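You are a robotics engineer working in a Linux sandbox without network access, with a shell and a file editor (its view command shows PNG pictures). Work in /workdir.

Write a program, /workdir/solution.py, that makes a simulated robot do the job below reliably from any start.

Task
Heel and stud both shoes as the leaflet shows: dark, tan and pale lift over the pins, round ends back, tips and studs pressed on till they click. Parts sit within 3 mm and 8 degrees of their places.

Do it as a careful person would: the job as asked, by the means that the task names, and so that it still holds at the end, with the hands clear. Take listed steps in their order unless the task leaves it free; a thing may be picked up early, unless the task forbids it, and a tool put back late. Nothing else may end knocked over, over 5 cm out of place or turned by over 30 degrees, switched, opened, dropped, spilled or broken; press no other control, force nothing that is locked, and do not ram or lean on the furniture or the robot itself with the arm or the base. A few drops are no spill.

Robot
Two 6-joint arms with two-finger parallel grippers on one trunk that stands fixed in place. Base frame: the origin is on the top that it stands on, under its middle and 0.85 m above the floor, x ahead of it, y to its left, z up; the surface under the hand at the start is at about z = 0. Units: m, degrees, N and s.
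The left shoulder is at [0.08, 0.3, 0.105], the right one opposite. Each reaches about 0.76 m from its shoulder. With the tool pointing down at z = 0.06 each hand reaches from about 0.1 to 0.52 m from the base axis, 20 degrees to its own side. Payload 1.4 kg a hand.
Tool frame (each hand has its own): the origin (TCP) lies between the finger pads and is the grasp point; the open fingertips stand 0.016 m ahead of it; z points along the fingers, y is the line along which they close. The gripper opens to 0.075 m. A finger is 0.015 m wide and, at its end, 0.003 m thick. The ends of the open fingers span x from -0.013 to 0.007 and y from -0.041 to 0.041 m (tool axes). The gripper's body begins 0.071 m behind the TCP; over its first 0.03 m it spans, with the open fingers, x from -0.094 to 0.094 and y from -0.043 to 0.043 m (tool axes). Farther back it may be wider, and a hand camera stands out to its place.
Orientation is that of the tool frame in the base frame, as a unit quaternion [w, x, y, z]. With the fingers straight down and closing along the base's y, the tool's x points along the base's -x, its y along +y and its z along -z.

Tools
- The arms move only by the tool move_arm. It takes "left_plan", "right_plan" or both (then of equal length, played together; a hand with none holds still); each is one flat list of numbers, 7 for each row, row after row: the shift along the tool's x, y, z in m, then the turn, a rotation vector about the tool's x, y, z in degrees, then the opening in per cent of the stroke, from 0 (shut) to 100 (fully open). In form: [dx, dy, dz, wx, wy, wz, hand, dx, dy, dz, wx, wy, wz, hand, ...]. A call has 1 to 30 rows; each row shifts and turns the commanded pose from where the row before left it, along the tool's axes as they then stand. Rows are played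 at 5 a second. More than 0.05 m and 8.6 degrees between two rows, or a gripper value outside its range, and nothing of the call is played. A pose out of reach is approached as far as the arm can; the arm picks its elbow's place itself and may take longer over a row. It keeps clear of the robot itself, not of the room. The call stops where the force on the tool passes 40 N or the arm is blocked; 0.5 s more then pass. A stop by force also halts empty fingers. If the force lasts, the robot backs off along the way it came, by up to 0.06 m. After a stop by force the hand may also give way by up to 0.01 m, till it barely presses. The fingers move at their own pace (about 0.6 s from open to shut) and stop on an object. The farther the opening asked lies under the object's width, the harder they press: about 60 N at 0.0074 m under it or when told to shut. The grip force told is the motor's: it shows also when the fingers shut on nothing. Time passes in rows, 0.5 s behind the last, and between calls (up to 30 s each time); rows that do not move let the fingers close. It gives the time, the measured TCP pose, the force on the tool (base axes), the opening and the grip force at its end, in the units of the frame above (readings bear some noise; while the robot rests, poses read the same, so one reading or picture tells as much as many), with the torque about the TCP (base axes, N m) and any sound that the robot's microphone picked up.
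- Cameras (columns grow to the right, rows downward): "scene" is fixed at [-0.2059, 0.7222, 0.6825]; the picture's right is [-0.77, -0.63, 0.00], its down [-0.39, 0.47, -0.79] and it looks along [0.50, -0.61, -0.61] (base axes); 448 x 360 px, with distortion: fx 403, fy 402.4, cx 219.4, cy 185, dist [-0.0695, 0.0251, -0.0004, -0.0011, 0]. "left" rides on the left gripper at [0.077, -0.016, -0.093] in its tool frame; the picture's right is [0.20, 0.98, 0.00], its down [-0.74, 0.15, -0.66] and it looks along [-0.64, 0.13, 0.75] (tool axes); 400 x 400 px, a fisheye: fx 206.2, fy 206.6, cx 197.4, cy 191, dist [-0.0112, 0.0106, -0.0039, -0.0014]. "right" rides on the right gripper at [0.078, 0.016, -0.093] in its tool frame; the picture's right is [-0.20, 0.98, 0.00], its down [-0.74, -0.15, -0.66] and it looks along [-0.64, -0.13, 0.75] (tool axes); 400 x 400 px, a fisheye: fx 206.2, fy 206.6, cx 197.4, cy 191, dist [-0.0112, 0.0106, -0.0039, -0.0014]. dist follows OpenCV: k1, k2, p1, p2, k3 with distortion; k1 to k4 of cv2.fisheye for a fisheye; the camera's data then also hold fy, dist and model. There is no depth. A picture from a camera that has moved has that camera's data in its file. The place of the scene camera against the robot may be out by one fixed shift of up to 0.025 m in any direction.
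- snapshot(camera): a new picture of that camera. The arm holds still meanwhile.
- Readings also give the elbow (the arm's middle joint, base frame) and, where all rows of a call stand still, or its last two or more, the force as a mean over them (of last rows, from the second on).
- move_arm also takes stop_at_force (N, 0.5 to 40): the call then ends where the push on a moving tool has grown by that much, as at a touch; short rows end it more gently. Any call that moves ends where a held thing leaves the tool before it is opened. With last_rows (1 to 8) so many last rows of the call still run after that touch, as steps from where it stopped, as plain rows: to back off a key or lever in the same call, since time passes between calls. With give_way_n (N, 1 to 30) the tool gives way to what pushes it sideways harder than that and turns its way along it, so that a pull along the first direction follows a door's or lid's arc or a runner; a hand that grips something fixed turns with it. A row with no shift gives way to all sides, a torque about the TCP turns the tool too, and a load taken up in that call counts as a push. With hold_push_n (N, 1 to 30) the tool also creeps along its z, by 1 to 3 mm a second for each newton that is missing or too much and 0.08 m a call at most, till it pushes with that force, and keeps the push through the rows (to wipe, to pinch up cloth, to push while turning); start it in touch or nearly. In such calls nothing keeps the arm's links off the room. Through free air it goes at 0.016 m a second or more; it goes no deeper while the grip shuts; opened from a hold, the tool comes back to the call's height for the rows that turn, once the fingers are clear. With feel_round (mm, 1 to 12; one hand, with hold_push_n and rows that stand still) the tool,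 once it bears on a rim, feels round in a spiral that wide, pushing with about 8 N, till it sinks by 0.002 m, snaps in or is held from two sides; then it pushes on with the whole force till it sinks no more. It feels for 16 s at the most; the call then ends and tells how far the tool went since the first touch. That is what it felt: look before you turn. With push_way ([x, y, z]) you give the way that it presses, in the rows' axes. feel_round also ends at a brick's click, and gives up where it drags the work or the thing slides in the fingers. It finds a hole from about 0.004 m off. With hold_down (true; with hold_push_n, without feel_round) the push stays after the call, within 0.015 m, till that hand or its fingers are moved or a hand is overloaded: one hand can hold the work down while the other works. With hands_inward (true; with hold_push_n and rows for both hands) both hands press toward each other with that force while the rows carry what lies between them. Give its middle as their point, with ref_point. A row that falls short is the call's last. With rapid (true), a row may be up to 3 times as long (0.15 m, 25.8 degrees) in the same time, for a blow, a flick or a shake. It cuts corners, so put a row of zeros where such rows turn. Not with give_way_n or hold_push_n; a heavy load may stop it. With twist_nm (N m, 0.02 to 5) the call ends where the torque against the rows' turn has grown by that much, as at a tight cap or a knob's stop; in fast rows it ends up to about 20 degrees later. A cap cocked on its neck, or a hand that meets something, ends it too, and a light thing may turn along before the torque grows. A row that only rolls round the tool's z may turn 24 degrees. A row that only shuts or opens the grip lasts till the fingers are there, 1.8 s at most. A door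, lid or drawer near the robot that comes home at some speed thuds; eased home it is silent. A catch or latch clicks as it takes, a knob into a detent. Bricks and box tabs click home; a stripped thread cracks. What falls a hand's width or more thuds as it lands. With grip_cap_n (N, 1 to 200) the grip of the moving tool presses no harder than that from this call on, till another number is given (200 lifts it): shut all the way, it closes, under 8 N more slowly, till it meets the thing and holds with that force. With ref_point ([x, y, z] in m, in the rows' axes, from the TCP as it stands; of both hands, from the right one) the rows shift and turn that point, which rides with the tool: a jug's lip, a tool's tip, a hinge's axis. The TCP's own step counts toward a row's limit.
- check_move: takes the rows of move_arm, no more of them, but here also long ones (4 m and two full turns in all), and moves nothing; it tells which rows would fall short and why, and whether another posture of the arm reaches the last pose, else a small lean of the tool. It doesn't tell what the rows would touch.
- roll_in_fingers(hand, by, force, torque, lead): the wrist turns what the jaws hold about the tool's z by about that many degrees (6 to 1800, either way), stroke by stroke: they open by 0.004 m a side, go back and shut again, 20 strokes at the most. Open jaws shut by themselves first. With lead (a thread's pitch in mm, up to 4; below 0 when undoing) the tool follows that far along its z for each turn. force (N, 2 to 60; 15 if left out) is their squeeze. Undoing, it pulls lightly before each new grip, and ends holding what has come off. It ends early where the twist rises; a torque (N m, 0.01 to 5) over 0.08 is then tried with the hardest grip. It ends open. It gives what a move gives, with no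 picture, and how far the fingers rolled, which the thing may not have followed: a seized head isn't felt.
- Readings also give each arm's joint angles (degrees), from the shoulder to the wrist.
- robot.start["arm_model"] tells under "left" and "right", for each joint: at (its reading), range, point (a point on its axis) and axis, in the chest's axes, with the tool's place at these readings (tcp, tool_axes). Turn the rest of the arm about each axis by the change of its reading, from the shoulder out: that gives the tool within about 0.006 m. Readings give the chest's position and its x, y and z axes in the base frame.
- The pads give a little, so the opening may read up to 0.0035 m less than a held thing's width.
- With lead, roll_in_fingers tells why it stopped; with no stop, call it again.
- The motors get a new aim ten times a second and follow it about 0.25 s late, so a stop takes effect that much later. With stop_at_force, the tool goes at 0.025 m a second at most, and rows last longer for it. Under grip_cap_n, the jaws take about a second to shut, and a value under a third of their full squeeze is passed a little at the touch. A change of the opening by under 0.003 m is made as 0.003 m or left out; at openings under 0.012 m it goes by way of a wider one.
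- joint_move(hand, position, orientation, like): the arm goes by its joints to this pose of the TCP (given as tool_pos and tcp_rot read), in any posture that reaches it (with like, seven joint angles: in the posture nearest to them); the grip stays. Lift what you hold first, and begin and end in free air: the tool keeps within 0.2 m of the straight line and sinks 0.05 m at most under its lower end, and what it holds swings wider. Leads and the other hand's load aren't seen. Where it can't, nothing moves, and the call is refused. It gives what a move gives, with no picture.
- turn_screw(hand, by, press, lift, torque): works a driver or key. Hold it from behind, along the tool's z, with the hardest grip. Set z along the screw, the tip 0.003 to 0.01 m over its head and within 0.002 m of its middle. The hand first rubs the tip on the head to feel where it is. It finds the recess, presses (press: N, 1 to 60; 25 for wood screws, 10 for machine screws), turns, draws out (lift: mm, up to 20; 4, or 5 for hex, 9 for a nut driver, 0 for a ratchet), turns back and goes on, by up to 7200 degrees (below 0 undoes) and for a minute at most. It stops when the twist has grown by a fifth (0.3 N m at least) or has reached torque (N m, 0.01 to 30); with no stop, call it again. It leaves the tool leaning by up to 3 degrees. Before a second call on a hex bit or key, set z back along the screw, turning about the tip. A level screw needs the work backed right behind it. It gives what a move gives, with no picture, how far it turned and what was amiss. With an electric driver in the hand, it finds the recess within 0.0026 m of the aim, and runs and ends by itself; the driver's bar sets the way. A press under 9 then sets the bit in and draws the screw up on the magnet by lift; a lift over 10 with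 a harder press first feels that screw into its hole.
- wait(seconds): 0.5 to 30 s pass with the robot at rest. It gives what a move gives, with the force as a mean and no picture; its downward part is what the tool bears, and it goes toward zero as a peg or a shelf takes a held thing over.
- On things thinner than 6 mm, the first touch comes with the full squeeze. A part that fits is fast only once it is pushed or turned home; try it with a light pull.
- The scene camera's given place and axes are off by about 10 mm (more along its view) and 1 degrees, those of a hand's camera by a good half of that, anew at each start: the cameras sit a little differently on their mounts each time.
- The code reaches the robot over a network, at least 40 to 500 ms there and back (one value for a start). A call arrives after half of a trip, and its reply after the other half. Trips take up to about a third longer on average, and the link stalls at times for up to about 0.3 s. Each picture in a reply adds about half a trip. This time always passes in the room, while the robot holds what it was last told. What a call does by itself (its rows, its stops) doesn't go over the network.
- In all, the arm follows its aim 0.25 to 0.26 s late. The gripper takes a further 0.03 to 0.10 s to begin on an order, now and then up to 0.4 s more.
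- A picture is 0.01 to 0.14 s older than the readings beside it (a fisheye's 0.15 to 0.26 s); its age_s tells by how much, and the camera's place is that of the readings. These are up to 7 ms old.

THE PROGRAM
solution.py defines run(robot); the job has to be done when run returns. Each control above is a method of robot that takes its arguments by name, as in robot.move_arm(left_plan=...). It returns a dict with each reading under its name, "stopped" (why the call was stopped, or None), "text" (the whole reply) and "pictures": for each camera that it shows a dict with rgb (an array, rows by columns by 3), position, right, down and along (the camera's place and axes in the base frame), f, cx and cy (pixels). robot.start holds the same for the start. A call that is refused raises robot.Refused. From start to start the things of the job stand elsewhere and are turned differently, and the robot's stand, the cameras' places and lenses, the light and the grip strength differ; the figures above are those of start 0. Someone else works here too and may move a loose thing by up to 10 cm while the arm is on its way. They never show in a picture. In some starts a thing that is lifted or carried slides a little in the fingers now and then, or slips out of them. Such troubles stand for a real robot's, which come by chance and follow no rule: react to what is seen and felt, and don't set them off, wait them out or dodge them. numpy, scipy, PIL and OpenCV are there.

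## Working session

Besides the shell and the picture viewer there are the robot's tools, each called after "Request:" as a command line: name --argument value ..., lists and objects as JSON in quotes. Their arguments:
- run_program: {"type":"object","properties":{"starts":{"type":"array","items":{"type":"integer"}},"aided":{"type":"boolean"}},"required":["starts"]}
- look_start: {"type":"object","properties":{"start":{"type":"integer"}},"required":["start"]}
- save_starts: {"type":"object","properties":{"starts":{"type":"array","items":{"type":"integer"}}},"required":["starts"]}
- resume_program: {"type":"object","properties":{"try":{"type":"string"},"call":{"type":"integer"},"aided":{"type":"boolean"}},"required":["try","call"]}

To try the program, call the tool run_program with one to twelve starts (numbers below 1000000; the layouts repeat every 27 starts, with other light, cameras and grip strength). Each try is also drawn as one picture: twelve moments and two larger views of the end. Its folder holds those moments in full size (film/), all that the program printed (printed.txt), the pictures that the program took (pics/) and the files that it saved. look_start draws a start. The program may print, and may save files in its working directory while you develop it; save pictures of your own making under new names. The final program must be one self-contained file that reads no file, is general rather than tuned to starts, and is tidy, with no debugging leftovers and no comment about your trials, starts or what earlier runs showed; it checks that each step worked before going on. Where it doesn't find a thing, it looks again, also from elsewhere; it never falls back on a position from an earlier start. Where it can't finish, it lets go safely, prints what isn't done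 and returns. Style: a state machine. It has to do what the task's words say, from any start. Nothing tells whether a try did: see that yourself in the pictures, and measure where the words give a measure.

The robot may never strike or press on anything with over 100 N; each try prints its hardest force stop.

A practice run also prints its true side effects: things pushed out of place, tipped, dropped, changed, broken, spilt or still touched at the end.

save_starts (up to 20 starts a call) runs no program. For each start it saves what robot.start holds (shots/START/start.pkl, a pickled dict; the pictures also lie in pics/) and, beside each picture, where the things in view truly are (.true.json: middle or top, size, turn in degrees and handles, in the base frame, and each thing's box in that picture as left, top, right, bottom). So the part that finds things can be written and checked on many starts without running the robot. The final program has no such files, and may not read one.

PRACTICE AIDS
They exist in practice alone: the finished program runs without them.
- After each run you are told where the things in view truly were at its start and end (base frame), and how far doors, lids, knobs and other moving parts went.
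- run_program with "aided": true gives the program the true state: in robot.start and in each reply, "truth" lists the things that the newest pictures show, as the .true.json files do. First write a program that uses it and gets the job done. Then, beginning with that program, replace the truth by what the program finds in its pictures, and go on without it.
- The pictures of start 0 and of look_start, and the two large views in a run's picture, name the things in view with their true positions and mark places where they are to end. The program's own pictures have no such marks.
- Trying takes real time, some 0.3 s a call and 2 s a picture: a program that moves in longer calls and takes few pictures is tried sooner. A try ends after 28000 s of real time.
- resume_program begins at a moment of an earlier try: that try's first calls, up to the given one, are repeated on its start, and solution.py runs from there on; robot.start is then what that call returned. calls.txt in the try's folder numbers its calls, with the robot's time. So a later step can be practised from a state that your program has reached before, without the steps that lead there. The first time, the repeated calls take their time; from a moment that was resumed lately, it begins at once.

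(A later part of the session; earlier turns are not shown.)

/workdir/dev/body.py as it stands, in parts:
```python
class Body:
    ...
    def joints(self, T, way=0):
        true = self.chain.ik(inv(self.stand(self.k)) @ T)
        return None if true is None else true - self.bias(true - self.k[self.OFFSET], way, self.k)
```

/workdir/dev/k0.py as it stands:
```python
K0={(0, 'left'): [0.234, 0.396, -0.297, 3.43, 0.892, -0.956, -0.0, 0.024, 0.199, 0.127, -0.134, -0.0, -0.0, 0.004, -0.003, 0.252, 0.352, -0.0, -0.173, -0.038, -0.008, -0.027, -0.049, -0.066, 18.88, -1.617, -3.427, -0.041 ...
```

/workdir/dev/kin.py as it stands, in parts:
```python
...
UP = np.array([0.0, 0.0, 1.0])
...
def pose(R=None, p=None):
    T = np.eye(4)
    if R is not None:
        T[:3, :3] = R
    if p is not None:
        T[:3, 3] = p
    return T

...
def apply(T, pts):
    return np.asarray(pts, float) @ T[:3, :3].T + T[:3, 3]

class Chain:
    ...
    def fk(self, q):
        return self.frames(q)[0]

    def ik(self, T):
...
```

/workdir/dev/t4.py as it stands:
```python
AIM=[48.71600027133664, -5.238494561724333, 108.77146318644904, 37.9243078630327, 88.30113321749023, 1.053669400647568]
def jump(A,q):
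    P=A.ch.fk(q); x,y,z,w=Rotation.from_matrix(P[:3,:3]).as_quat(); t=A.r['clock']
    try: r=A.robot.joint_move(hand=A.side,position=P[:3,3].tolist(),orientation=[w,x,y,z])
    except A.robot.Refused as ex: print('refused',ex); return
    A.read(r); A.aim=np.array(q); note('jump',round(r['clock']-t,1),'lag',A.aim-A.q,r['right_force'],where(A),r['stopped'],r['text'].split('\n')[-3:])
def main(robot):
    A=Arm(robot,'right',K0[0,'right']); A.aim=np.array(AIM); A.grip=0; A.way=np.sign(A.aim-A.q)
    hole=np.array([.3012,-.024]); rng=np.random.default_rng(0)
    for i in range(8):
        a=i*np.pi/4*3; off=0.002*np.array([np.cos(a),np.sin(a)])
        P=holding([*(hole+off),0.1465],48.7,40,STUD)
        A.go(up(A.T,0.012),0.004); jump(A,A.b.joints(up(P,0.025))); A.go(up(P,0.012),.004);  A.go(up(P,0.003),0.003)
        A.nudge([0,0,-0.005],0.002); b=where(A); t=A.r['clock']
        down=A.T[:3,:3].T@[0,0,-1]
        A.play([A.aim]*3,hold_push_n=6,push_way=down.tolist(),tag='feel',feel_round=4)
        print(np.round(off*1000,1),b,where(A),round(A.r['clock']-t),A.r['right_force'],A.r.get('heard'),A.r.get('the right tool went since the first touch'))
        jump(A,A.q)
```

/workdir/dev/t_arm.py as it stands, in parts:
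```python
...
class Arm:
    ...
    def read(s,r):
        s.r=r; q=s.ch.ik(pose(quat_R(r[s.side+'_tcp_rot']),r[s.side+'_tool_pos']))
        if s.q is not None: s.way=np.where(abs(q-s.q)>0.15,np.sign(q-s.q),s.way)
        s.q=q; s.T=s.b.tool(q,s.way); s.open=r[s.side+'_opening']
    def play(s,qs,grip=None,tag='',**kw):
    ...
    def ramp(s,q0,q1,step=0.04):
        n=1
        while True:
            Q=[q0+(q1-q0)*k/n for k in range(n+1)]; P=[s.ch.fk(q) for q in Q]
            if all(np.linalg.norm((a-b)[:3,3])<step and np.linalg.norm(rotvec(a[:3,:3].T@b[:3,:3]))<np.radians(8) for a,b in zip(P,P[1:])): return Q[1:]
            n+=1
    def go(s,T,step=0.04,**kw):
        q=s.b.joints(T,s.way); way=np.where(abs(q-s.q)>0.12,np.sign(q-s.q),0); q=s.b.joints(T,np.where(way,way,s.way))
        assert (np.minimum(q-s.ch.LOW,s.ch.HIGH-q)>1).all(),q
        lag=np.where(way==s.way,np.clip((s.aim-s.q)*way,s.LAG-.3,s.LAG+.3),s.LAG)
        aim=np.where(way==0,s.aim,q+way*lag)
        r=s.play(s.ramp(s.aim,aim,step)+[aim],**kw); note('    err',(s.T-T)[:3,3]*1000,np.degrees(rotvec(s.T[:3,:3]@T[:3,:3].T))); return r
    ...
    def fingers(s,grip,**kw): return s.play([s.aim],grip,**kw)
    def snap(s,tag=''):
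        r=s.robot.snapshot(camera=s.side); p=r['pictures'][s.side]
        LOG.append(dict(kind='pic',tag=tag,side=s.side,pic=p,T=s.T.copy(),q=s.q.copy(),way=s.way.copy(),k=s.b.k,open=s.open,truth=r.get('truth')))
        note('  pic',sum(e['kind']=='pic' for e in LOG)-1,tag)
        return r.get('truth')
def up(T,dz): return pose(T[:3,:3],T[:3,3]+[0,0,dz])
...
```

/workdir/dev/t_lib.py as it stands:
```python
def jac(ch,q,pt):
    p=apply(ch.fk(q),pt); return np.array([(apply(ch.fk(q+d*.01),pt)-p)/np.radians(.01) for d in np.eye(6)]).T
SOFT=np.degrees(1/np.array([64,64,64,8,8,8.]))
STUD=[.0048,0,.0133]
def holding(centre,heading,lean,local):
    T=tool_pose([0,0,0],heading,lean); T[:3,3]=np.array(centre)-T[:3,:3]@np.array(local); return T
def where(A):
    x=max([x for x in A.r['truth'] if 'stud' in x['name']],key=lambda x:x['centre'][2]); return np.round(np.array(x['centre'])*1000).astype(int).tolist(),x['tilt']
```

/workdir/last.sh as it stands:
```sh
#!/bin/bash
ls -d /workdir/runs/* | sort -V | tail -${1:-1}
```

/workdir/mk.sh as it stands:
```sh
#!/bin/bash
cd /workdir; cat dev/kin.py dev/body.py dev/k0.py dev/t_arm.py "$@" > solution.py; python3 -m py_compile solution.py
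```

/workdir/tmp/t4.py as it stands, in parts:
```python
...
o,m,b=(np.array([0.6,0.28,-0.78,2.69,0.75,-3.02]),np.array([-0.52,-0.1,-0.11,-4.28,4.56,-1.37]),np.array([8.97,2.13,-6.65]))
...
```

Request:
resume_program --try "runs/011_start0" --call 141 --aided true

```text
start 0: the program ran to its end; ended at 403 s after 56 calls; force stops 0; side effects: hl stud11 is still touched; picture: runs/014_start0/film.png
truly, at the start (base frame, m): shoe jack middle [0.235, 0.058, 0.07], turned -90.0 degrees; dark heel lift middle [0.171, 0.415, 0.01], turned -176.0 degrees; tan heel lift middle [0.268, 0.351, 0.013], turned -106.0 degrees; pale heel lift middle [0.395, 0.363, 0.013], turned -90.0 degrees; dark heel lift middle [0.309, 0.268, 0.013], turned -90.0 degrees; tan heel lift middle [0.394, 0.268, 0.013], turned -90.0 degrees; pale heel lift middle [0.228, 0.268, 0.013], turned -90.0 degrees; rubber heel tip middle [0.274, 0.442, 0.013], turned 44.0 degrees; sole stud middle [0.249, -0.22, 0.016], turned -133.0 degrees; sole stud middle [0.148, -0.218, 0.008], turned 173.0 degrees; sole stud middle [0.371, -0.157, 0.008], turned -109.0 degrees; rubber heel tip middle [0.357, 0.458, 0.013], turned -90.0 degrees; sole stud middle [0.364, -0.321, 0.008], turned 48.0 degrees; sole stud middle [0.367, -0.244, 0.008], turned -81.0 degrees; sole stud middle [0.245, -0.403, 0.008], turned -95.0 degrees; sole stud middle [0.331, -0.163, 0.016], turned 159.0 degrees
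truly, at the end (base frame, m): shoe jack middle [0.235, 0.058, 0.07], turned -90.0 degrees; dark heel lift middle [0.171, 0.415, 0.01], turned -176.0 degrees; tan heel lift middle [0.268, 0.351, 0.013], turned -106.0 degrees; pale heel lift middle [0.395, 0.363, 0.013], turned -90.0 degrees; dark heel lift middle [0.147, 0.158, 0.11], turned -91.0 degrees; tan heel lift middle [0.147, 0.158, 0.12], turned -91.0 degrees; pale heel lift middle [0.149, 0.158, 0.13], turned -89.0 degrees; rubber heel tip middle [0.15, 0.161, 0.144], turned -89.0 degrees; sole stud middle [0.148, -0.218, 0.008], turned 173.0 degrees; sole stud middle [0.371, -0.157, 0.008], turned -109.0 degrees; rubber heel tip middle [0.357, 0.458, 0.013], turned -90.0 degrees; sole stud middle [0.298, -0.022, 0.143], turned -43.0 degrees; sole stud middle [0.245, -0.403, 0.008], turned -95.0 degrees; sole stud middle [0.331, -0.163, 0.016], turned 159.0 degrees; heel board middle [0.31, 0.363, 0.004], turned -90.0 degrees; shoe leaflet middle [0.55, 0.258, 0.133], turned -90.0 degrees
[2. 0.] ([303, -22, 143], 1) ([305, -20, 143], 6) 17 [0.8, 1.4, 7.5] None [0.0002, 0.0001, -0.0011]
[-1.4  1.4] ([300, -20, 143], 4) ([302, -18, 143], 4) 17 [1.4, 0.8, 8.9] None [0.0003, -0.0001, -0.0011]
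[-0. -2.] ([301, -24, 142], 7) ([301, -24, 138], 4) 18 [5.5, 1.7, 7.5] None [-0.0027, -0.0014, -0.001]
[1.4 1.4] ([302, -21, 143], 6) ([304, -19, 143], 3) 18 [2.7, 1.9, 8.5] None [0.0007, 0.0003, -0.0014]
[-2.  0.] ([298, -23, 143], 10) ([301, -24, 139], 6) 11 [0.5, 0.0, 1.2] None [0.0008, -0.0026, -0.0043]
[ 1.4 -1.4] ([301, -24, 143], 7) ([301, -24, 138], 4) 18 [4.4, 1.9, 7.9] None [-0.0027, -0.0015, -0.0011]
[0. 2.] ([302, -22, 142], 7) ([301, -24, 138], 1) 18 [0.2, -0.2, 8.2] None [-0.0012, -0.0021, -0.005]
[-1.4 -1.4] ([297, -24, 144], 8) ([298, -23, 143], 1) 18 [1.0, 2.0, 8.8] None [-0.0014, -0.0018, -0.0009]
```

```bash
cd /workdir; grep -v "^    err" $(./last.sh)/verbose.txt | cut -c1-330 | head -40
```

```text
r 198.4  T [296.1 -25.8 170.4] lag [ 0.1  0.3 -0.6  0.6 -0.6 -0.3] F [-1.5, -3.3, -2.9] open 0.0156 35.5 None [] {}
jump 1.0 lag [-0.4  0.1 -1.   0.8 -0.   0. ] [-3.5, -1.5, -2.9] ([300, -20, 166], 0) None ['right_elbow: [0.056, -0.304, 0.3681]', 'chest position: [-0.0002, 0.0001, 0.105]', 'chest axes: [[1.0, 0.0, 0.0], [0.0, 1.0, 0.0], [0.0, 0.0, 1.0]]']
r 201.3  T [300.1 -28.3 171. ] lag [-0.4  0.2  0.5 -0.5 -0.4 -0. ] F [0.7, 1.2, 1.4] open 0.0156 36.7 None [] {}
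r 202.9  T [299.9 -27.9 161.9] lag [-0.2  0.1  0.6 -0.7 -0.1 -0. ] F [0.6, 1.4, 1.4] open 0.0156 35.1 None [] {}
r 204.2  T [300.7 -27.5 158.5] lag [-0.2 -0.   1.  -0.9 -0.1 -0. ] F [1.2, 2.5, 3.0] open 0.0163 38.8 None [] {}
r 221.6 feel T [300.4 -28.3 155. ] lag [ -0.6   8.1 -12.1  14.6  -0.8  -0.6] F [0.8, 1.4, 7.5] open 0.0166 40.4 None ['the right tool went since the first touch: [0.0002, 0.0001, -0.0011]'] {'the right tool went since the first touch': [0.0002, 0.0001, -0.0011]}
jump 1.0 lag [-0.1  0.1 -0.   0.3 -0.  -0.1] [1.2, 0.6, 2.3] ([305, -20, 143], 6) None ['right_elbow: [0.0321, -0.331, 0.3621]', 'chest position: [-0.0002, 0.0001, 0.105]', 'chest axes: [[1.0, 0.0, 0.0], [0.0, 1.0, 0.0], [0.0, 0.0, 1.0]]']
r 224.6  T [301.  -27.6 168. ] lag [ 0.  -0.4 -0.4  0.3 -0.  -0.1] F [0.3, -0.2, -3.0] open 0.0166 39.7 None [] {}
jump 1.1 lag [ 0.3  0.6 -0.9  0.6  0.2  0.1] [-3.0, -5.2, -5.7] ([300, -24, 169], 4) None ['right_elbow: [0.0539, -0.307, 0.3669]', 'chest position: [-0.0002, 0.0001, 0.105]', 'chest axes: [[1.0, 0.0, 0.0], [0.0, 1.0, 0.0], [0.0, 0.0, 1.0]]']
r 227.9  T [295.7 -27.  169.4] lag [ 0.4  0.6  0.2 -0.4  0.5  0.3] F [1.0, 0.4, 2.9] open 0.0166 40.0 None [] {}
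r 229.4  T [296.8 -26.2 161. ] lag [ 0.4  0.5  0.3 -0.4  0.3 -0.4] F [1.4, 0.1, 1.6] open 0.0166 40.2 None [] {}
r 230.8  T [297.4 -25.4 158.2] lag [ 0.4  0.4  0.7 -0.6  0.4 -0.4] F [1.7, 0.1, 3.2] open 0.0166 40.3 None [] {}
r 248.1 feel T [298.3 -26.3 154.9] lag [  0.4   7.8 -11.3  13.8   0.2  -0.2] F [1.4, 0.8, 8.9] open 0.0166 40.4 None ['the right tool went since the first touch: [0.0003, -0.0001, -0.0011]'] {'the right tool went since the first touch': [0.0003, -0.0001, -0.0011]}
jump 1.0 lag [ 0.   0.1  0.   0.2  0.2 -0.2] [-1.5, -2.8, -1.5] ([302, -18, 143], 4) None ['right_elbow: [0.034, -0.3299, 0.3618]', 'chest position: [-0.0002, 0.0001, 0.105]', 'chest axes: [[1.0, 0.0, 0.0], [0.0, 1.0, 0.0], [0.0, 0.0, 1.0]]']
r 251.1  T [299.  -26.1 168. ] lag [ 0.1 -0.3 -0.6  0.4  0.3 -0.1] F [0.1, -0.2, -2.1] open 0.0166 40.4 None [] {}
jump 1.1 lag [-0.5  0.6 -0.7  0.5 -0.6 -0.2] [-5.0, -2.7, -3.4] ([298, -24, 169], 6) None ['right_elbow: [0.053, -0.3078, 0.3671]', 'chest position: [-0.0002, 0.0001, 0.105]', 'chest axes: [[1.0, 0.0, 0.0], [0.0, 1.0, 0.0], [0.0, 0.0, 1.0]]']
r 254.2  T [298.  -30.6 169.9] lag [-0.3  0.7  0.1 -0.2 -0.4 -0.4] F [0.5, 1.3, 2.9] open 0.0166 40.3 None [] {}
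r 255.7  T [297.4 -30.7 162.1] lag [ 0.2  0.5  0.5 -0.7  0.2 -0.2] F [1.4, -0.5, 2.4] open 0.0166 40.2 None [] {}
r 257.1  T [298.2 -29.4 157.6] lag [ 0.1  0.3  0.7 -0.7  0.2 -0.1] F [-0.1, 0.6, 2.0] open 0.0166 40.6 None [] {}
r 274.8 feel T [294.3 -30.6 150.4] lag [ -1.9   8.4 -12.7  14.5  -3.7  -1.3] F [5.5, 1.7, 7.5] open 0.0166 40.4 None ['the right tool went since the first touch: [-0.0027, -0.0014, -0.001]'] {'the right tool went since the first touch': [-0.0027, -0.0014, -0.001]}
jump 1.0 lag [-0.  -0.   0.1  0.3 -0.4 -0.1] [2.1, 1.2, 1.6] ([301, -24, 138], 4) None ['right_elbow: [0.032, -0.3341, 0.3609]', 'chest position: [-0.0002, 0.0001, 0.105]', 'chest axes: [[1.0, 0.0, 0.0], [0.0, 1.0, 0.0], [0.0, 0.0, 1.0]]']
r 277.8  T [295.8 -30.7 162.9] lag [ 0.1 -0.3 -0.7  0.4 -0.1 -0.1] F [-1.2, 0.0, -3.3] open 0.0166 40.2 None [] {}
jump 1.1 lag [-0.3  0.6 -1.   0.5 -0.4 -0. ] [-4.9, -3.2, -3.7] ([299, -22, 168], 6) None ['right_elbow: [0.055, -0.305, 0.3681]', 'chest position: [-0.0002, 0.0001, 0.105]', 'chest axes: [[1.0, 0.0, 0.0], [0.0, 1.0, 0.0], [0.0, 0.0, 1.0]]']
r 280.9  T [299.  -26.2 170. ] lag [-0.4  0.4  0.5 -0.5 -0.6 -0.1] F [-1.1, 1.5, 2.1] open 0.0166 40.3 None [] {}
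r 282.0  T [299.3 -26.6 161.9] lag [-0.3 -0.8  0.6 -0.7 -0.6 -0.4] F [2.1, 3.5, 1.6] open 0.0166 40.0 None [] {}
r 283.4  T [299.5 -26.5 158. ] lag [-0.3 -0.6  0.7 -0.7 -0.6 -0.3] F [2.5, 3.0, 1.7] open 0.0166 39.9 None [] {}
r 301.3 feel T [298.2 -26.2 154.5] lag [ -0.    8.6 -14.5  17.5   0.4  -0.2] F [2.7, 1.9, 8.5] open 0.0166 39.5 None ['the right tool went since the first touch: [0.0007, 0.0003, -0.0014]'] {'the right tool went since the first touch': [0.0007, 0.0003, -0.0014]}
jump 1.0 lag [ 0.1  0.   0.1  0.2  0.1 -0.2] [1.6, 2.6, 3.2] ([304, -19, 143], 3) None ['right_elbow: [0.028, -0.3351, 0.3599]', 'chest position: [-0.0002, 0.0001, 0.105]', 'chest axes: [[1.0, 0.0, 0.0], [0.0, 1.0, 0.0], [0.0, 0.0, 1.0]]']
r 304.3  T [298.8 -25.9 166.1] lag [ 0.1 -0.5 -0.6  0.3 -0.  -0.2] F [0.6, 0.2, -0.9] open 0.0166 39.6 None [] {}
jump 1.1 lag [ 0.3  0.6 -1.   0.6  0.5  0.4] [-3.0, -5.2, -5.3] ([298, -25, 169], 10) None ['right_elbow: [0.0531, -0.3071, 0.367]', 'chest position: [-0.0002, 0.0001, 0.105]', 'chest axes: [[1.0, 0.0, 0.0], [0.0, 1.0, 0.0], [0.0, 0.0, 1.0]]']
r 307.4  T [295.6 -28.1 169.4] lag [ 0.2  0.6  0.  -0.1  0.4  0.4] F [0.1, 0.0, 1.3] open 0.0166 40.6 None [] {}
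r 309.0  T [295.6 -28.6 161.2] lag [ 0.3  0.5  0.3 -0.5  0.3  0.2] F [-2.2, -1.9, -0.7] open 0.0166 40.5 None [] {}
r 310.5  T [295.6 -27.8 157.4] lag [ 0.1  0.7  0.4 -0.4  0.2  0. ] F [1.3, -0.1, 3.2] open 0.0166 40.2 None [] {}
r 321.8 feel T [298.3 -30.  152.7] lag [-0.1  4.3 -6.2  7.2 -1.5 -0.1] F [0.5, 0.0, 1.2] open 0.0166 39.9 stopped in row 3 (right hand): it sank and bears again, or is held from two sides; the commanded pose is now the measured one ['the right tool went since the first touch: [0.0008, -0.0026, -0.0043]', 'stopped in row 3 (right
jump 0.9 lag [ 0.  0.  0. -0.  0.  0.] [0.4, 0.3, 0.3] ([301, -24, 139], 6) None ['right_elbow: [0.0431, -0.3189, 0.365]', 'chest position: [-0.0002, 0.0001, 0.105]', 'chest axes: [[1.0, 0.0, 0.0], [0.0, 1.0, 0.0], [0.0, 0.0, 1.0]]']
r 324.5  T [298.3 -29.8 154.5] lag [-0.1 -0.8 -1.8  1.6 -0.1  0. ] F [0.0, -1.4, -7.6] open 0.0166 40.3 None [] {}
jump 1.0 lag [-0.2  0.3 -0.7  1.  -0.3 -0.3] [-3.8, -2.2, -4.1] ([301, -22, 169], 6) None ['right_elbow: [0.0551, -0.3052, 0.3681]', 'chest position: [-0.0002, 0.0001, 0.105]', 'chest axes: [[1.0, 0.0, 0.0], [0.0, 1.0, 0.0], [0.0, 0.0, 1.0]]']
r 327.5  T [298.7 -29.4 169.4] lag [-0.2  0.3  0.  -0.1 -0.2 -0.5] F [0.5, 2.4, 3.4] open 0.0166 40.4 None [] {}
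r 329.0  T [298.3 -28.9 162.3] lag [-0.4  0.2  0.3 -0.4 -0.5 -0.4] F [-0.2, 1.5, 1.7] open 0.0166 40.8 None [] {}
r 330.4  T [298.4 -28.8 157.9] lag [-0.4  0.2  0.5 -0.5 -0.4 -0.4] F [-0.7, 1.4, 2.6] open 0.0166 40.1 None [] {}
```

```bash
cd /workdir
python3 - <<'EOF'
s=open('dev/t4.py').read()
open('dev/t_lib.py','a').write(s[s.index('def jump'):s.index('def main')])
open('dev/t5.py','w').write(s[:s.index('def jump')]+'''
def main(robot):
    A=Arm(robot,'right',K0[0,'right']); A.aim=np.array(AIM); A.grip=0; A.way=np.sign(A.aim-A.q)
    hole=np.array([.3012,-.024,.1355]); h=48.7; f=np.array([np.cos(np.radians(h)),np.sin(np.radians(h)),0]); s=np.cross(UP,f)
    END=np.array(STUD)+0.0115*np.array([np.sin(np.radians(40)),0,np.cos(np.radians(40))])
    for tilt,side,along in ((12,0,0),(12,1.5,0),(12,-1.5,1),(-12,0,0),(-12,1.5,0),(-12,-1.5,1)):
        d=-np.sign(tilt)*f
        P=holding(hole-d*(0.003+along/1000)+s*side/1000,h,40+tilt,END)
        A.go(up(A.T,0.012),0.004); jump(A,A.b.joints(up(P,0.02))); A.go(up(P,0.010),.004); A.go(up(P,0.002),0.003)
        def show(t):
            x,ti=where(A); e=np.array(x)-hole*1000; r=(apply(A.T,END)-hole)*1000
            print('   ',t,'truth f %.1f s %.1f z %d tilt %d | read f %.1f s %.1f z %.1f'%(e@f,e@s,x[2],ti,r@f,r@s,r[2]),A.r['right_force'])
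        print(tilt,side,along); show('hover')
        base=A.aim+A.b.joints(up(P,-0.001))-A.b.joints(up(P,0.002)); J=jac(A.ch,A.q,END)
        for Fd in (0,1.5,2.5,3.5,4.5):
            aim=base+SOFT*(J.T@(d*Fd-4*UP)); A.play(A.ramp(A.aim,aim,0.004)); show(Fd)
        A.play(A.ramp(A.aim,A.q,0.02))
''')
EOF
./mk.sh dev/t_lib.py dev/t5.py
```

```text
(no output)
```

Request:
resume_program --try "runs/011_start0" --call 141 --aided true

```text
start 0: the program ran to its end; ended at 288 s after 60 calls; force stops 0; side effects: hl stud11 is still touched; picture: runs/015_start0/film.png
truly, at the start (base frame, m): shoe jack middle [0.235, 0.058, 0.07], turned -90.0 degrees; dark heel lift middle [0.171, 0.415, 0.01], turned -176.0 degrees; tan heel lift middle [0.268, 0.351, 0.013], turned -106.0 degrees; pale heel lift middle [0.395, 0.363, 0.013], turned -90.0 degrees; dark heel lift middle [0.309, 0.268, 0.013], turned -90.0 degrees; tan heel lift middle [0.394, 0.268, 0.013], turned -90.0 degrees; pale heel lift middle [0.228, 0.268, 0.013], turned -90.0 degrees; rubber heel tip middle [0.274, 0.442, 0.013], turned 44.0 degrees; sole stud middle [0.249, -0.22, 0.016], turned -133.0 degrees; sole stud middle [0.148, -0.218, 0.008], turned 173.0 degrees; sole stud middle [0.371, -0.157, 0.008], turned -109.0 degrees; rubber heel tip middle [0.357, 0.458, 0.013], turned -90.0 degrees; sole stud middle [0.364, -0.321, 0.008], turned 48.0 degrees; sole stud middle [0.367, -0.244, 0.008], turned -81.0 degrees; sole stud middle [0.245, -0.403, 0.008], turned -95.0 degrees; sole stud middle [0.331, -0.163, 0.016], turned 159.0 degrees
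truly, at the end (base frame, m): shoe jack middle [0.235, 0.058, 0.07], turned -90.0 degrees; dark heel lift middle [0.171, 0.415, 0.01], turned -176.0 degrees; tan heel lift middle [0.268, 0.351, 0.013], turned -106.0 degrees; pale heel lift middle [0.395, 0.363, 0.013], turned -90.0 degrees; dark heel lift middle [0.147, 0.158, 0.11], turned -91.0 degrees; tan heel lift middle [0.147, 0.158, 0.12], turned -91.0 degrees; pale heel lift middle [0.149, 0.158, 0.13], turned -89.0 degrees; rubber heel tip middle [0.15, 0.161, 0.144], turned -89.0 degrees; sole stud middle [0.148, -0.218, 0.008], turned 173.0 degrees; sole stud middle [0.371, -0.157, 0.008], turned -109.0 degrees; rubber heel tip middle [0.357, 0.458, 0.013], turned -90.0 degrees; sole stud middle [0.303, -0.022, 0.142], turned -43.0 degrees; sole stud middle [0.245, -0.403, 0.008], turned -95.0 degrees; sole stud middle [0.331, -0.163, 0.016], turned 159.0 degrees; heel board middle [0.31, 0.363, 0.004], turned -90.0 degrees; shoe leaflet middle [0.55, 0.258, 0.133], turned -90.0 degrees
9]
    0 truth f 0.1 s 3.0 z 143 tilt 11 | read f 0.2 s 0.7 z -3.3 [-1.3, -0.7, 4.3]
    1.5 truth f 0.1 s 3.0 z 143 tilt 11 | read f -0.1 s 1.3 z -3.5 [2.3, 1.4, 6.8]
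    2.5 truth f 0.1 s 3.0 z 143 tilt 11 | read f -0.5 s 2.4 z -3.8 [0.6, 1.7, 5.5]
    3.5 truth f -0.7 s 2.3 z 143 tilt 11 | read f -1.3 s 0.7 z -4.4 [2.4, 1.5, 4.1]
    4.5 truth f -0.7 s 2.3 z 143 tilt 11 | read f -2.0 s 0.9 z -5.0 [2.5, 1.7, 3.7]
12 -1.5 1
    hover truth f 2.7 s -0.0 z 145 tilt 11 | read f 3.9 s -1.8 z 0.5 [3.0, 4.1, 3.1]
    0 truth f 1.3 s 0.1 z 143 tilt 12 | read f 2.0 s -1.8 z -3.5 [-0.2, -0.3, 4.7]
    1.5 truth f 1.3 s 0.1 z 143 tilt 12 | read f 1.6 s -2.5 z -3.8 [0.9, -1.3, 3.6]
    2.5 truth f 1.3 s 0.1 z 143 tilt 12 | read f 1.3 s -1.6 z -4.2 [0.5, 1.1, 4.5]
    3.5 truth f -1.5 s 0.2 z 140 tilt 13 | read f -2.4 s -1.5 z -6.8 [2.7, 2.8, 5.8]
    4.5 truth f -1.5 s 0.2 z 140 tilt 13 | read f -3.2 s -2.0 z -7.7 [3.5, 5.1, 3.9]
-12 0 0
    hover truth f 1.4 s 1.5 z 146 tilt 11 | read f -2.2 s 0.0 z 1.0 [4.4, 2.6, 2.3]
    0 truth f -1.5 s 1.7 z 143 tilt 11 | read f -4.9 s -0.5 z -2.5 [2.8, 2.5, 6.0]
    1.5 truth f -0.8 s 0.9 z 143 tilt 10 | read f -3.7 s -0.1 z -2.6 [-0.1, -2.0, 2.5]
    2.5 truth f 1.4 s 1.5 z 142 tilt 10 | read f -1.7 s -0.2 z -3.0 [-1.9, -3.8, 3.4]
    3.5 truth f 1.4 s 1.5 z 142 tilt 10 | read f -1.4 s -0.2 z -2.9 [-1.1, -1.5, 3.5]
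    4.5 truth f 2.0 s 0.7 z 142 tilt 10 | read f -0.4 s -0.4 z -2.6 [-0.7, -2.6, 4.1]
-12 1.5 0
    hover truth f 0.1 s 3.0 z 147 tilt 11 | read f -3.6 s 0.9 z 2.2 [4.2, 3.8, 3.0]
    0 truth f -2.8 s 3.2 z 143 tilt 11 | read f -6.4 s 2.1 z -2.5 [1.6, -1.0, 4.3]
    1.5 truth f -2.8 s 3.2 z 143 tilt 11 | read f -5.7 s 2.1 z -2.4 [-3.0, -3.5, 0.5]
    2.5 truth f 0.8 s 3.6 z 143 tilt 10 | read f -2.5 s 2.1 z -2.3 [-1.6, -2.0, 3.6]
    3.5 truth f 16.4 s 4.0 z 144 tilt 7 | read f 13.6 s 2.4 z -0.6 [-0.8, -2.2, 0.9]
    4.5 truth f 25.0 s 4.9 z 146 tilt 5 | read f 22.8 s 2.6 z 1.4 [2.0, 1.5, 2.2]
-12 -1.5 1
    hover truth f -1.5 s 0.2 z 145 tilt 11 | read f -4.5 s -2.1 z -0.0 [2.4, 3.8, 1.7]
    0 truth f -2.3 s -0.4 z 143 tilt 11 | read f -5.5 s -2.7 z -2.6 [0.3, 3.2, 6.0]
    1.5 truth f -1.6 s -1.2 z 143 tilt 11 | read f -4.8 s -2.6 z -2.6 [-2.4, -1.1, 3.4]
    2.5 truth f 1.2 s -1.4 z 142 tilt 10 | read f -1.4 s -2.4 z -3.5 [-3.1, -3.1, 2.3]
    3.5 truth f 1.9 s -0.7 z 142 tilt 10 | read f -1.0 s -2.2 z -3.3 [-1.4, -1.1, 3.6]
    4.5 truth f 1.9 s -0.7 z 142 tilt 10 | read f -0.2 s -1.6 z -3.1 [-1.9, -3.5, 4.9]
```

```bash
cd /workdir; cat $(./last.sh)/printed.txt | head -20
```

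```text
12 0 0
    hover truth f 2.8 s 1.4 z 148 tilt 12 | read f 3.8 s -0.4 z 2.8 [-1.2, 0.0, 3.1]
    0 truth f 2.1 s 2.1 z 143 tilt 12 | read f 2.3 s 0.6 z -2.8 [0.5, 1.5, 8.3]
    1.5 truth f 2.1 s 2.1 z 143 tilt 12 | read f 1.8 s 0.1 z -3.6 [-0.6, 0.9, 7.6]
    2.5 truth f 1.4 s 1.5 z 143 tilt 12 | read f 1.6 s 0.0 z -3.7 [1.0, 0.8, 6.8]
    3.5 truth f 1.4 s 1.5 z 143 tilt 12 | read f 1.1 s -0.3 z -4.5 [0.7, 1.1, 6.8]
    4.5 truth f 1.4 s 1.5 z 143 tilt 12 | read f 0.1 s 0.8 z -5.1 [1.2, 1.6, 7.3]
12 1.5 0
    hover truth f 2.2 s 3.5 z 148 tilt 12 | read f 3.4 s 1.7 z 3.3 [2.5, 0.3, 1.9]
    0 truth f 0.1 s 3.0 z 143 tilt 11 | read f 0.2 s 0.7 z -3.3 [-1.3, -0.7, 4.3]
    1.5 truth f 0.1 s 3.0 z 143 tilt 11 | read f -0.1 s 1.3 z -3.5 [2.3, 1.4, 6.8]
    2.5 truth f 0.1 s 3.0 z 143 tilt 11 | read f -0.5 s 2.4 z -3.8 [0.6, 1.7, 5.5]
    3.5 truth f -0.7 s 2.3 z 143 tilt 11 | read f -1.3 s 0.7 z -4.4 [2.4, 1.5, 4.1]
    4.5 truth f -0.7 s 2.3 z 143 tilt 11 | read f -2.0 s 0.9 z -5.0 [2.5, 1.7, 3.7]
12 -1.5 1
    hover truth f 2.7 s -0.0 z 145 tilt 11 | read f 3.9 s -1.8 z 0.5 [3.0, 4.1, 3.1]
    0 truth f 1.3 s 0.1 z 143 tilt 12 | read f 2.0 s -1.8 z -3.5 [-0.2, -0.3, 4.7]
    1.5 truth f 1.3 s 0.1 z 143 tilt 12 | read f 1.6 s -2.5 z -3.8 [0.9, -1.3, 3.6]
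    2.5 truth f 1.3 s 0.1 z 143 tilt 12 | read f 1.3 s -1.6 z -4.2 [0.5, 1.1, 4.5]
    3.5 truth f -1.5 s 0.2 z 140 tilt 13 | read f -2.4 s -1.5 z -6.8 [2.7, 2.8, 5.8]
```

```bash
cd /workdir && cat > dev/t6.py <<'EOF'
def main(robot):
    A=Arm(robot,'right',K0[0,'right']); AL=28
    HEAD=np.array([.0035,0,.0135]); END=HEAD+0.0115*np.array([np.sin(np.radians(AL)),0,np.cos(np.radians(AL))])
    G=holding([.367,-.244,.0115],10,AL,HEAD)
    A.go(up(G,0.10),grip=50); A.go(up(G,0.04)); A.go(up(G,0.012),.01); A.go(G,0.004); A.snap('grasp')
    A.fingers(0,grip_cap_n=40); A.go(up(G,0.03),0.01); A.go(up(G,0.19)); A.snap('held')
    for hole in (np.array([.3012,-.024,.1355]),np.array([.3012,.176,.1355])):
        h=np.degrees(np.arctan2(hole[1]+.3,hole[0]-.06)); f=np.array([np.cos(np.radians(h)),np.sin(np.radians(h)),0]); s=np.cross(UP,f); bias=np.zeros(3)
        A.go(up(holding(hole,h,40,END),0.035))
        for n,(side,N,Fd,wig) in enumerate(((0,3.5,2.5,0),(1.2,3.5,2.5,0),(-1.2,3.5,2.5,0),(1.2,3.5,2.5,1),(-1.2,3.5,2.5,1),(2,3.5,2.5,1.5))):
            P=holding(hole+f*0.004+s*side/1000-bias,h,40,END)
            jump(A,A.b.joints(up(P,0.02))); A.go(up(P,0.010),.004); A.go(up(P,0.003),0.003)
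            def show(t):
                x,ti=where(A); e=np.array(x)-hole*1000+f*8*np.sin(np.radians(ti)); r=(apply(A.T,END)+bias-hole)*1000
                print('   ',t,'tip f %.1f s %.1f z %d tilt %d | read f %.1f s %.1f z %.1f'%(e@f,e@s,x[2],ti,r@f,r@s,r[2]),A.r['right_force']); return (e-r)*[1,1,0]/1000
            print(hole[1],side,N,Fd,wig); e=show('hover'); bias=bias+e/(n+1)
            if n==0: A.snap('hover')
            q=A.q.copy(); J=jac(A.ch,q,END); T=A.ch.fk(q); z=apply(A.T,END)[2]-hole[2]
            def at(back,F): return A.ch.ik(pose(T[:3,:3],T[:3,3]-f*back-UP*z))+SOFT*(J.T@F)
            A.play(A.ramp(A.aim,at(0,-N*UP),0.003)); show('land')
            for k in range(3):
                A.play([at((k*4+i+1)*0.001,-N*UP-f*Fd*min(1,(k*4+i+1)/4)+s*wig*[1,0,-1,0][i]) for i in range(4)]); show(k)
            A.play(A.ramp(A.aim,at(0.008,-8*UP-f),0.01)); show('push')
            A.play(A.ramp(A.aim,A.q,0.02)); A.go(up(A.T,0.012),0.004)
EOF
./mk.sh dev/t_lib.py dev/t6.py
```

```text
(no output)
```

Request:
resume_program --try "runs/011_start0" --call 124 --aided true

```text
start 0: the program ran to its end; ended at 389 s after 133 calls; force stops 0; side effects: hl stud11 is still touched; picture: runs/016_start0/film.png
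truly, at the start (base frame, m): shoe jack middle [0.235, 0.058, 0.07], turned -90.0 degrees; dark heel lift middle [0.171, 0.415, 0.01], turned -176.0 degrees; tan heel lift middle [0.268, 0.351, 0.013], turned -106.0 degrees; pale heel lift middle [0.395, 0.363, 0.013], turned -90.0 degrees; dark heel lift middle [0.309, 0.268, 0.013], turned -90.0 degrees; tan heel lift middle [0.394, 0.268, 0.013], turned -90.0 degrees; pale heel lift middle [0.228, 0.268, 0.013], turned -90.0 degrees; rubber heel tip middle [0.274, 0.442, 0.013], turned 44.0 degrees; sole stud middle [0.249, -0.22, 0.016], turned -133.0 degrees; sole stud middle [0.148, -0.218, 0.008], turned 173.0 degrees; sole stud middle [0.371, -0.157, 0.008], turned -109.0 degrees; rubber heel tip middle [0.357, 0.458, 0.013], turned -90.0 degrees; sole stud middle [0.364, -0.321, 0.008], turned 48.0 degrees; sole stud middle [0.367, -0.244, 0.008], turned -81.0 degrees; sole stud middle [0.245, -0.403, 0.008], turned -95.0 degrees; sole stud middle [0.331, -0.163, 0.016], turned 159.0 degrees
truly, at the end (base frame, m): shoe jack middle [0.235, 0.058, 0.07], turned -90.0 degrees; dark heel lift middle [0.171, 0.415, 0.01], turned -176.0 degrees; tan heel lift middle [0.268, 0.351, 0.013], turned -106.0 degrees; pale heel lift middle [0.395, 0.363, 0.013], turned -90.0 degrees; dark heel lift middle [0.147, 0.158, 0.11], turned -91.0 degrees; tan heel lift middle [0.148, 0.158, 0.12], turned -90.0 degrees; pale heel lift middle [0.148, 0.158, 0.13], turned -88.0 degrees; rubber heel tip middle [0.149, 0.164, 0.143], turned -91.0 degrees; sole stud middle [0.148, -0.218, 0.008], turned 173.0 degrees; rubber heel tip middle [0.357, 0.458, 0.013], turned -90.0 degrees; sole stud middle [0.3, 0.174, 0.152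], turned -28.0 degrees; sole stud middle [0.245, -0.403, 0.008], turned -95.0 degrees; heel board middle [0.31, 0.363, 0.004], turned -90.0 degrees; shoe leaflet middle [0.55, 0.258, 0.133], turned -90.0 degrees; ball of yarn middle [0.23, 0.58, 0.03], turned 90.0 degrees; parcel scale middle [0.6, -0.04, 0.009], turned -90.0 degrees
 4.3 s 0.5 z 0.1 [3.2, 7.1, 3.4]
    land tip f 0.1 s 0.6 z 141 tilt 11 | read f -0.8 s 0.7 z -6.0 [0.3, 0.2, 1.7]
    0 tip f 0.7 s -0.3 z 140 tilt 12 | read f -0.8 s 0.4 z -7.6 [4.0, 7.5, 5.9]
    1 tip f 0.7 s -0.3 z 140 tilt 12 | read f -1.0 s 0.7 z -7.7 [4.6, 9.4, 5.3]
    2 tip f 0.8 s -0.3 z 140 tilt 13 | read f -1.6 s 0.5 z -7.7 [5.7, 9.2, 5.6]
    push tip f 0.8 s -0.3 z 140 tilt 13 | read f -2.3 s 0.9 z -9.0 [-1.4, -2.7, 3.7]
0.176 -1.2 3.5 2.5 0
    hover tip f 3.4 s -3.4 z 146 tilt 12 | read f 3.1 s -2.2 z 0.2 [4.6, 7.5, 3.3]
    land tip f 1.0 s -3.4 z 143 tilt 11 | read f 0.3 s -1.8 z -4.1 [-1.7, -0.1, 3.7]
    0 tip f -0.2 s -3.0 z 143 tilt 12 | read f -1.3 s -1.6 z -4.9 [0.4, 1.0, 4.2]
    1 tip f -0.2 s -3.0 z 143 tilt 12 | read f -1.8 s -1.5 z -4.6 [4.5, 9.5, 6.9]
    2 tip f -0.1 s -3.0 z 143 tilt 13 | read f -2.8 s -1.4 z -5.4 [2.3, 4.6, 3.0]
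    push tip f -0.1 s -3.0 z 143 tilt 13 | read f -3.3 s -1.2 z -5.5 [2.1, 3.4, 7.6]
0.176 1.2 3.5 2.5 1
    hover tip f 2.9 s 2.0 z 144 tilt 12 | read f 3.2 s 1.6 z -1.7 [3.3, 6.1, 2.7]
    land tip f 1.6 s 2.4 z 143 tilt 12 | read f 0.8 s 3.3 z -4.9 [-4.2, -7.3, -2.4]
    0 tip f -0.7 s 0.2 z 141 tilt 12 | read f -2.0 s 2.5 z -6.2 [2.2, 4.9, 3.1]
    1 tip f -0.7 s 0.2 z 141 tilt 12 | read f -2.6 s 3.1 z -6.7 [4.3, 5.8, 3.2]
    2 tip f -0.5 s 0.2 z 141 tilt 13 | read f -2.7 s 4.2 z -6.8 [5.5, 11.0, 7.7]
    push tip f 0.4 s 0.6 z 140 tilt 13 | read f -2.7 s 4.0 z -8.9 [-0.2, -1.7, -1.8]
0.176 -1.2 3.5 2.5 1
    hover tip f 3.2 s -3.4 z 145 tilt 11 | read f 3.7 s -2.0 z 0.7 [3.4, 6.5, 3.3]
    land tip f 0.9 s -3.4 z 143 tilt 10 | read f 0.7 s -2.0 z -3.2 [-0.6, -0.7, 2.7]
    0 tip f 1.0 s -3.4 z 143 tilt 11 | read f -0.2 s -1.9 z -4.6 [3.0, 7.1, 7.2]
    1 tip f -1.2 s -3.4 z 143 tilt 11 | read f -2.9 s -1.7 z -4.6 [4.7, 7.5, 6.2]
    2 tip f -4.4 s -3.9 z 143 tilt 11 | read f -6.1 s -2.2 z -4.8 [4.3, 7.2, 7.2]
    push tip f -4.4 s -3.9 z 143 tilt 11 | read f -7.4 s -1.9 z -6.0 [-2.6, -4.7, 6.0]
0.176 2 3.5 2.5 1.5
    hover tip f 3.2 s 3.3 z 145 tilt 11 | read f 3.5 s 3.5 z -0.6 [3.1, 4.5, 3.3]
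    land tip f 2.3 s 2.9 z 143 tilt 11 | read f 1.6 s 2.7 z -3.4 [-0.4, -1.1, 1.4]
    0 tip f 0.5 s 2.0 z 142 tilt 11 | read f -0.7 s 1.7 z -4.9 [4.2, 6.6, 6.7]
    1 tip f -0.7 s 0.2 z 141 tilt 12 | read f -2.5 s 0.6 z -6.5 [3.1, 6.1, 3.8]
    2 tip f -0.7 s 0.2 z 141 tilt 12 | read f -2.8 s 0.5 z -6.6 [5.1, 9.4, 5.1]
    push tip f 0.5 s -0.3 z 140 tilt 11 | read f -2.4 s 1.2 z -8.6 [1.7, 1.6, 6.6]
```

```bash
cd /workdir; head -62 $(./last.sh)/printed.txt
```

```text
-0.024 0 3.5 2.5 0
    hover tip f 6.6 s 1.9 z 148 tilt 12 | read f 4.5 s 0.1 z 1.7 [-0.6, -1.7, 0.6]
    land tip f 3.7 s 2.1 z 143 tilt 11 | read f 3.3 s 1.6 z -3.5 [1.6, 2.1, 5.6]
    0 tip f 0.1 s 1.7 z 142 tilt 11 | read f -0.9 s 1.0 z -5.4 [2.9, 3.4, 3.2]
    1 tip f -0.5 s 1.0 z 142 tilt 12 | read f -1.4 s 1.0 z -5.5 [4.8, 4.4, 5.1]
    2 tip f -1.3 s 0.3 z 142 tilt 12 | read f -2.9 s 0.6 z -5.7 [4.4, 5.0, 4.8]
    push tip f -1.3 s 0.3 z 142 tilt 12 | read f -3.8 s 0.3 z -6.8 [1.5, 1.1, 7.5]
-0.024 1.2 3.5 2.5 0
    hover tip f 3.2 s 1.5 z 149 tilt 13 | read f 3.8 s 2.0 z 3.3 [0.2, 1.8, 1.4]
    land tip f -0.0 s 0.2 z 141 tilt 11 | read f -1.1 s 1.2 z -5.9 [-0.9, -0.3, 2.2]
    0 tip f 0.1 s 0.2 z 141 tilt 12 | read f -2.0 s 0.7 z -6.9 [4.6, 5.8, 3.7]
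    1 tip f 0.1 s 0.2 z 141 tilt 12 | read f -2.6 s 1.0 z -7.2 [6.5, 6.2, 3.9]
    2 tip f 0.3 s 0.2 z 141 tilt 13 | read f -3.3 s 0.2 z -7.4 [6.9, 7.5, 2.5]
    push tip f 0.3 s 0.2 z 141 tilt 13 | read f -3.3 s 0.6 z -8.6 [3.0, 3.1, 4.6]
-0.024 -1.2 3.5 2.5 0
    hover tip f 5.1 s -0.8 z 149 tilt 13 | read f 4.5 s -0.5 z 3.1 [1.5, 2.8, 2.4]
    land tip f -1.5 s -1.1 z 143 tilt 11 | read f -2.3 s -0.7 z -4.3 [-2.7, -2.8, 1.7]
    0 tip f -2.0 s -0.3 z 143 tilt 12 | read f -3.6 s -0.4 z -4.9 [1.5, 1.6, 3.4]
    1 tip f -4.9 s -0.1 z 143 tilt 12 | read f -6.3 s -0.2 z -4.5 [4.0, 4.3, 6.3]
    2 tip f -8.4 s -0.6 z 143 tilt 12 | read f -9.8 s -0.5 z -4.5 [3.5, 4.7, 5.7]
    push tip f -8.4 s -0.6 z 143 tilt 12 | read f -10.7 s 0.4 z -5.6 [1.0, 1.4, 10.8]
-0.024 1.2 3.5 2.5 1
    hover tip f 3.9 s 2.1 z 150 tilt 13 | read f 4.0 s 1.6 z 4.1 [0.5, -0.4, 1.9]
    land tip f 0.2 s 1.7 z 142 tilt 12 | read f -0.1 s 1.3 z -4.2 [1.0, -0.6, 3.8]
    0 tip f 0.1 s 0.2 z 142 tilt 12 | read f -1.8 s 0.1 z -5.7 [3.4, 2.2, 3.4]
    1 tip f -1.2 s 0.3 z 142 tilt 13 | read f -3.1 s 1.4 z -6.0 [2.2, 3.3, 2.2]
    2 tip f -1.2 s 0.3 z 143 tilt 13 | read f -4.3 s 1.5 z -5.7 [4.1, 5.4, 1.6]
    push tip f -1.2 s 0.3 z 143 tilt 13 | read f -4.8 s 1.6 z -6.4 [1.5, 0.9, 7.1]
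-0.024 -1.2 3.5 2.5 1
    hover tip f 2.2 s -2.0 z 148 tilt 13 | read f 2.4 s -1.5 z 1.8 [0.7, 0.6, 2.5]
    land tip f 0.0 s -1.2 z 143 tilt 12 | read f -1.3 s -1.8 z -3.9 [-3.5, -1.5, -0.7]
    0 tip f -0.6 s -0.4 z 143 tilt 12 | read f -2.6 s -2.2 z -4.9 [6.5, 6.8, 5.7]
    1 tip f -2.0 s -0.3 z 143 tilt 12 | read f -3.7 s -2.6 z -5.1 [4.8, 5.6, 4.1]
    2 tip f -9.1 s 0.2 z 143 tilt 12 | read f -10.9 s -1.9 z -4.9 [3.0, 4.9, 5.1]
    push tip f -9.8 s 0.9 z 143 tilt 12 | read f -12.2 s -1.3 z -5.8 [-0.2, -1.8, 8.4]
-0.024 2 3.5 2.5 1.5
    hover tip f 3.9 s 2.1 z 150 tilt 13 | read f 3.7 s 2.2 z 3.6 [1.2, 0.6, 2.7]
    land tip f 0.2 s 1.7 z 143 tilt 12 | read f -0.9 s 0.9 z -4.2 [0.3, 1.4, 3.9]
    0 tip f -1.3 s 0.3 z 142 tilt 12 | read f -2.2 s 0.3 z -5.4 [6.9, 6.4, 5.2]
    1 tip f -1.2 s 0.3 z 142 tilt 13 | read f -2.8 s 1.4 z -5.7 [6.7, 7.1, 4.8]
    2 tip f -1.0 s 0.3 z 142 tilt 14 | read f -3.2 s 1.9 z -5.8 [7.1, 4.6, 3.6]
    push tip f -1.0 s 0.3 z 142 tilt 14 | read f -4.3 s 2.4 z -6.8 [3.2, 1.6, 8.2]
0.176 0 3.5 2.5 0
    hover tip f 5.7 s 1.1 z 143 tilt 13 | read f 3.9 s -0.9 z -2.6 [-1.9, -1.7, -2.4]
    land tip f 4.7 s 0.6 z 143 tilt 12 | read f 3.7 s 1.4 z -3.3 [-2.2, -5.5, 0.5]
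    0 tip f 1.1 s 1.1 z 142 tilt 12 | read f -0.0 s 1.3 z -4.7 [4.1, 7.2, 7.1]
    1 tip f 0.7 s -0.3 z 140 tilt 12 | read f -1.3 s 0.6 z -7.6 [4.2, 7.5, 4.9]
    2 tip f 0.8 s -0.3 z 140 tilt 13 | read f -2.0 s -0.2 z -8.0 [2.8, 6.4, 3.1]
    push tip f 0.8 s -0.3 z 140 tilt 13 | read f -2.5 s 0.0 z -8.6 [-1.7, -3.2, 3.7]
0.176 1.2 3.5 2.5 0
    hover tip f 4.8 s 0.6 z 146 tilt 13 | read f 4.3 s 0.5 z 0.1 [3.2, 7.1, 3.4]
    land tip f 0.1 s 0.6 z 141 tilt 11 | read f -0.8 s 0.7 z -6.0 [0.3, 0.2, 1.7]
    0 tip f 0.7 s -0.3 z 140 tilt 12 | read f -0.8 s 0.4 z -7.6 [4.0, 7.5, 5.9]
    1 tip f 0.7 s -0.3 z 140 tilt 12 | read f -1.0 s 0.7 z -7.7 [4.6, 9.4, 5.3]
    2 tip f 0.8 s -0.3 z 140 tilt 13 | read f -1.6 s 0.5 z -7.7 [5.7, 9.2, 5.6]
    push tip f 0.8 s -0.3 z 140 tilt 13 | read f -2.3 s 0.9 z -9.0 [-1.4, -2.7, 3.7]
0.176 -1.2 3.5 2.5 0
    hover tip f 3.4 s -3.4 z 146 tilt 12 | read f 3.1 s -2.2 z 0.2 [4.6, 7.5, 3.3]
    land tip f 1.0 s -3.4 z 143 tilt 11 | read f 0.3 s -1.8 z -4.1 [-1.7, -0.1, 3.7]
    0 tip f -0.2 s -3.0 z 143 tilt 12 | read f -1.3 s -1.6 z -4.9 [0.4, 1.0, 4.2]
    1 tip f -0.2 s -3.0 z 143 tilt 12 | read f -1.8 s -1.5 z -4.6 [4.5, 9.5, 6.9]
    2 tip f -0.1 s -3.0 z 143 tilt 13 | read f -2.8 s -1.4 z -5.4 [2.3, 4.6, 3.0]
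```

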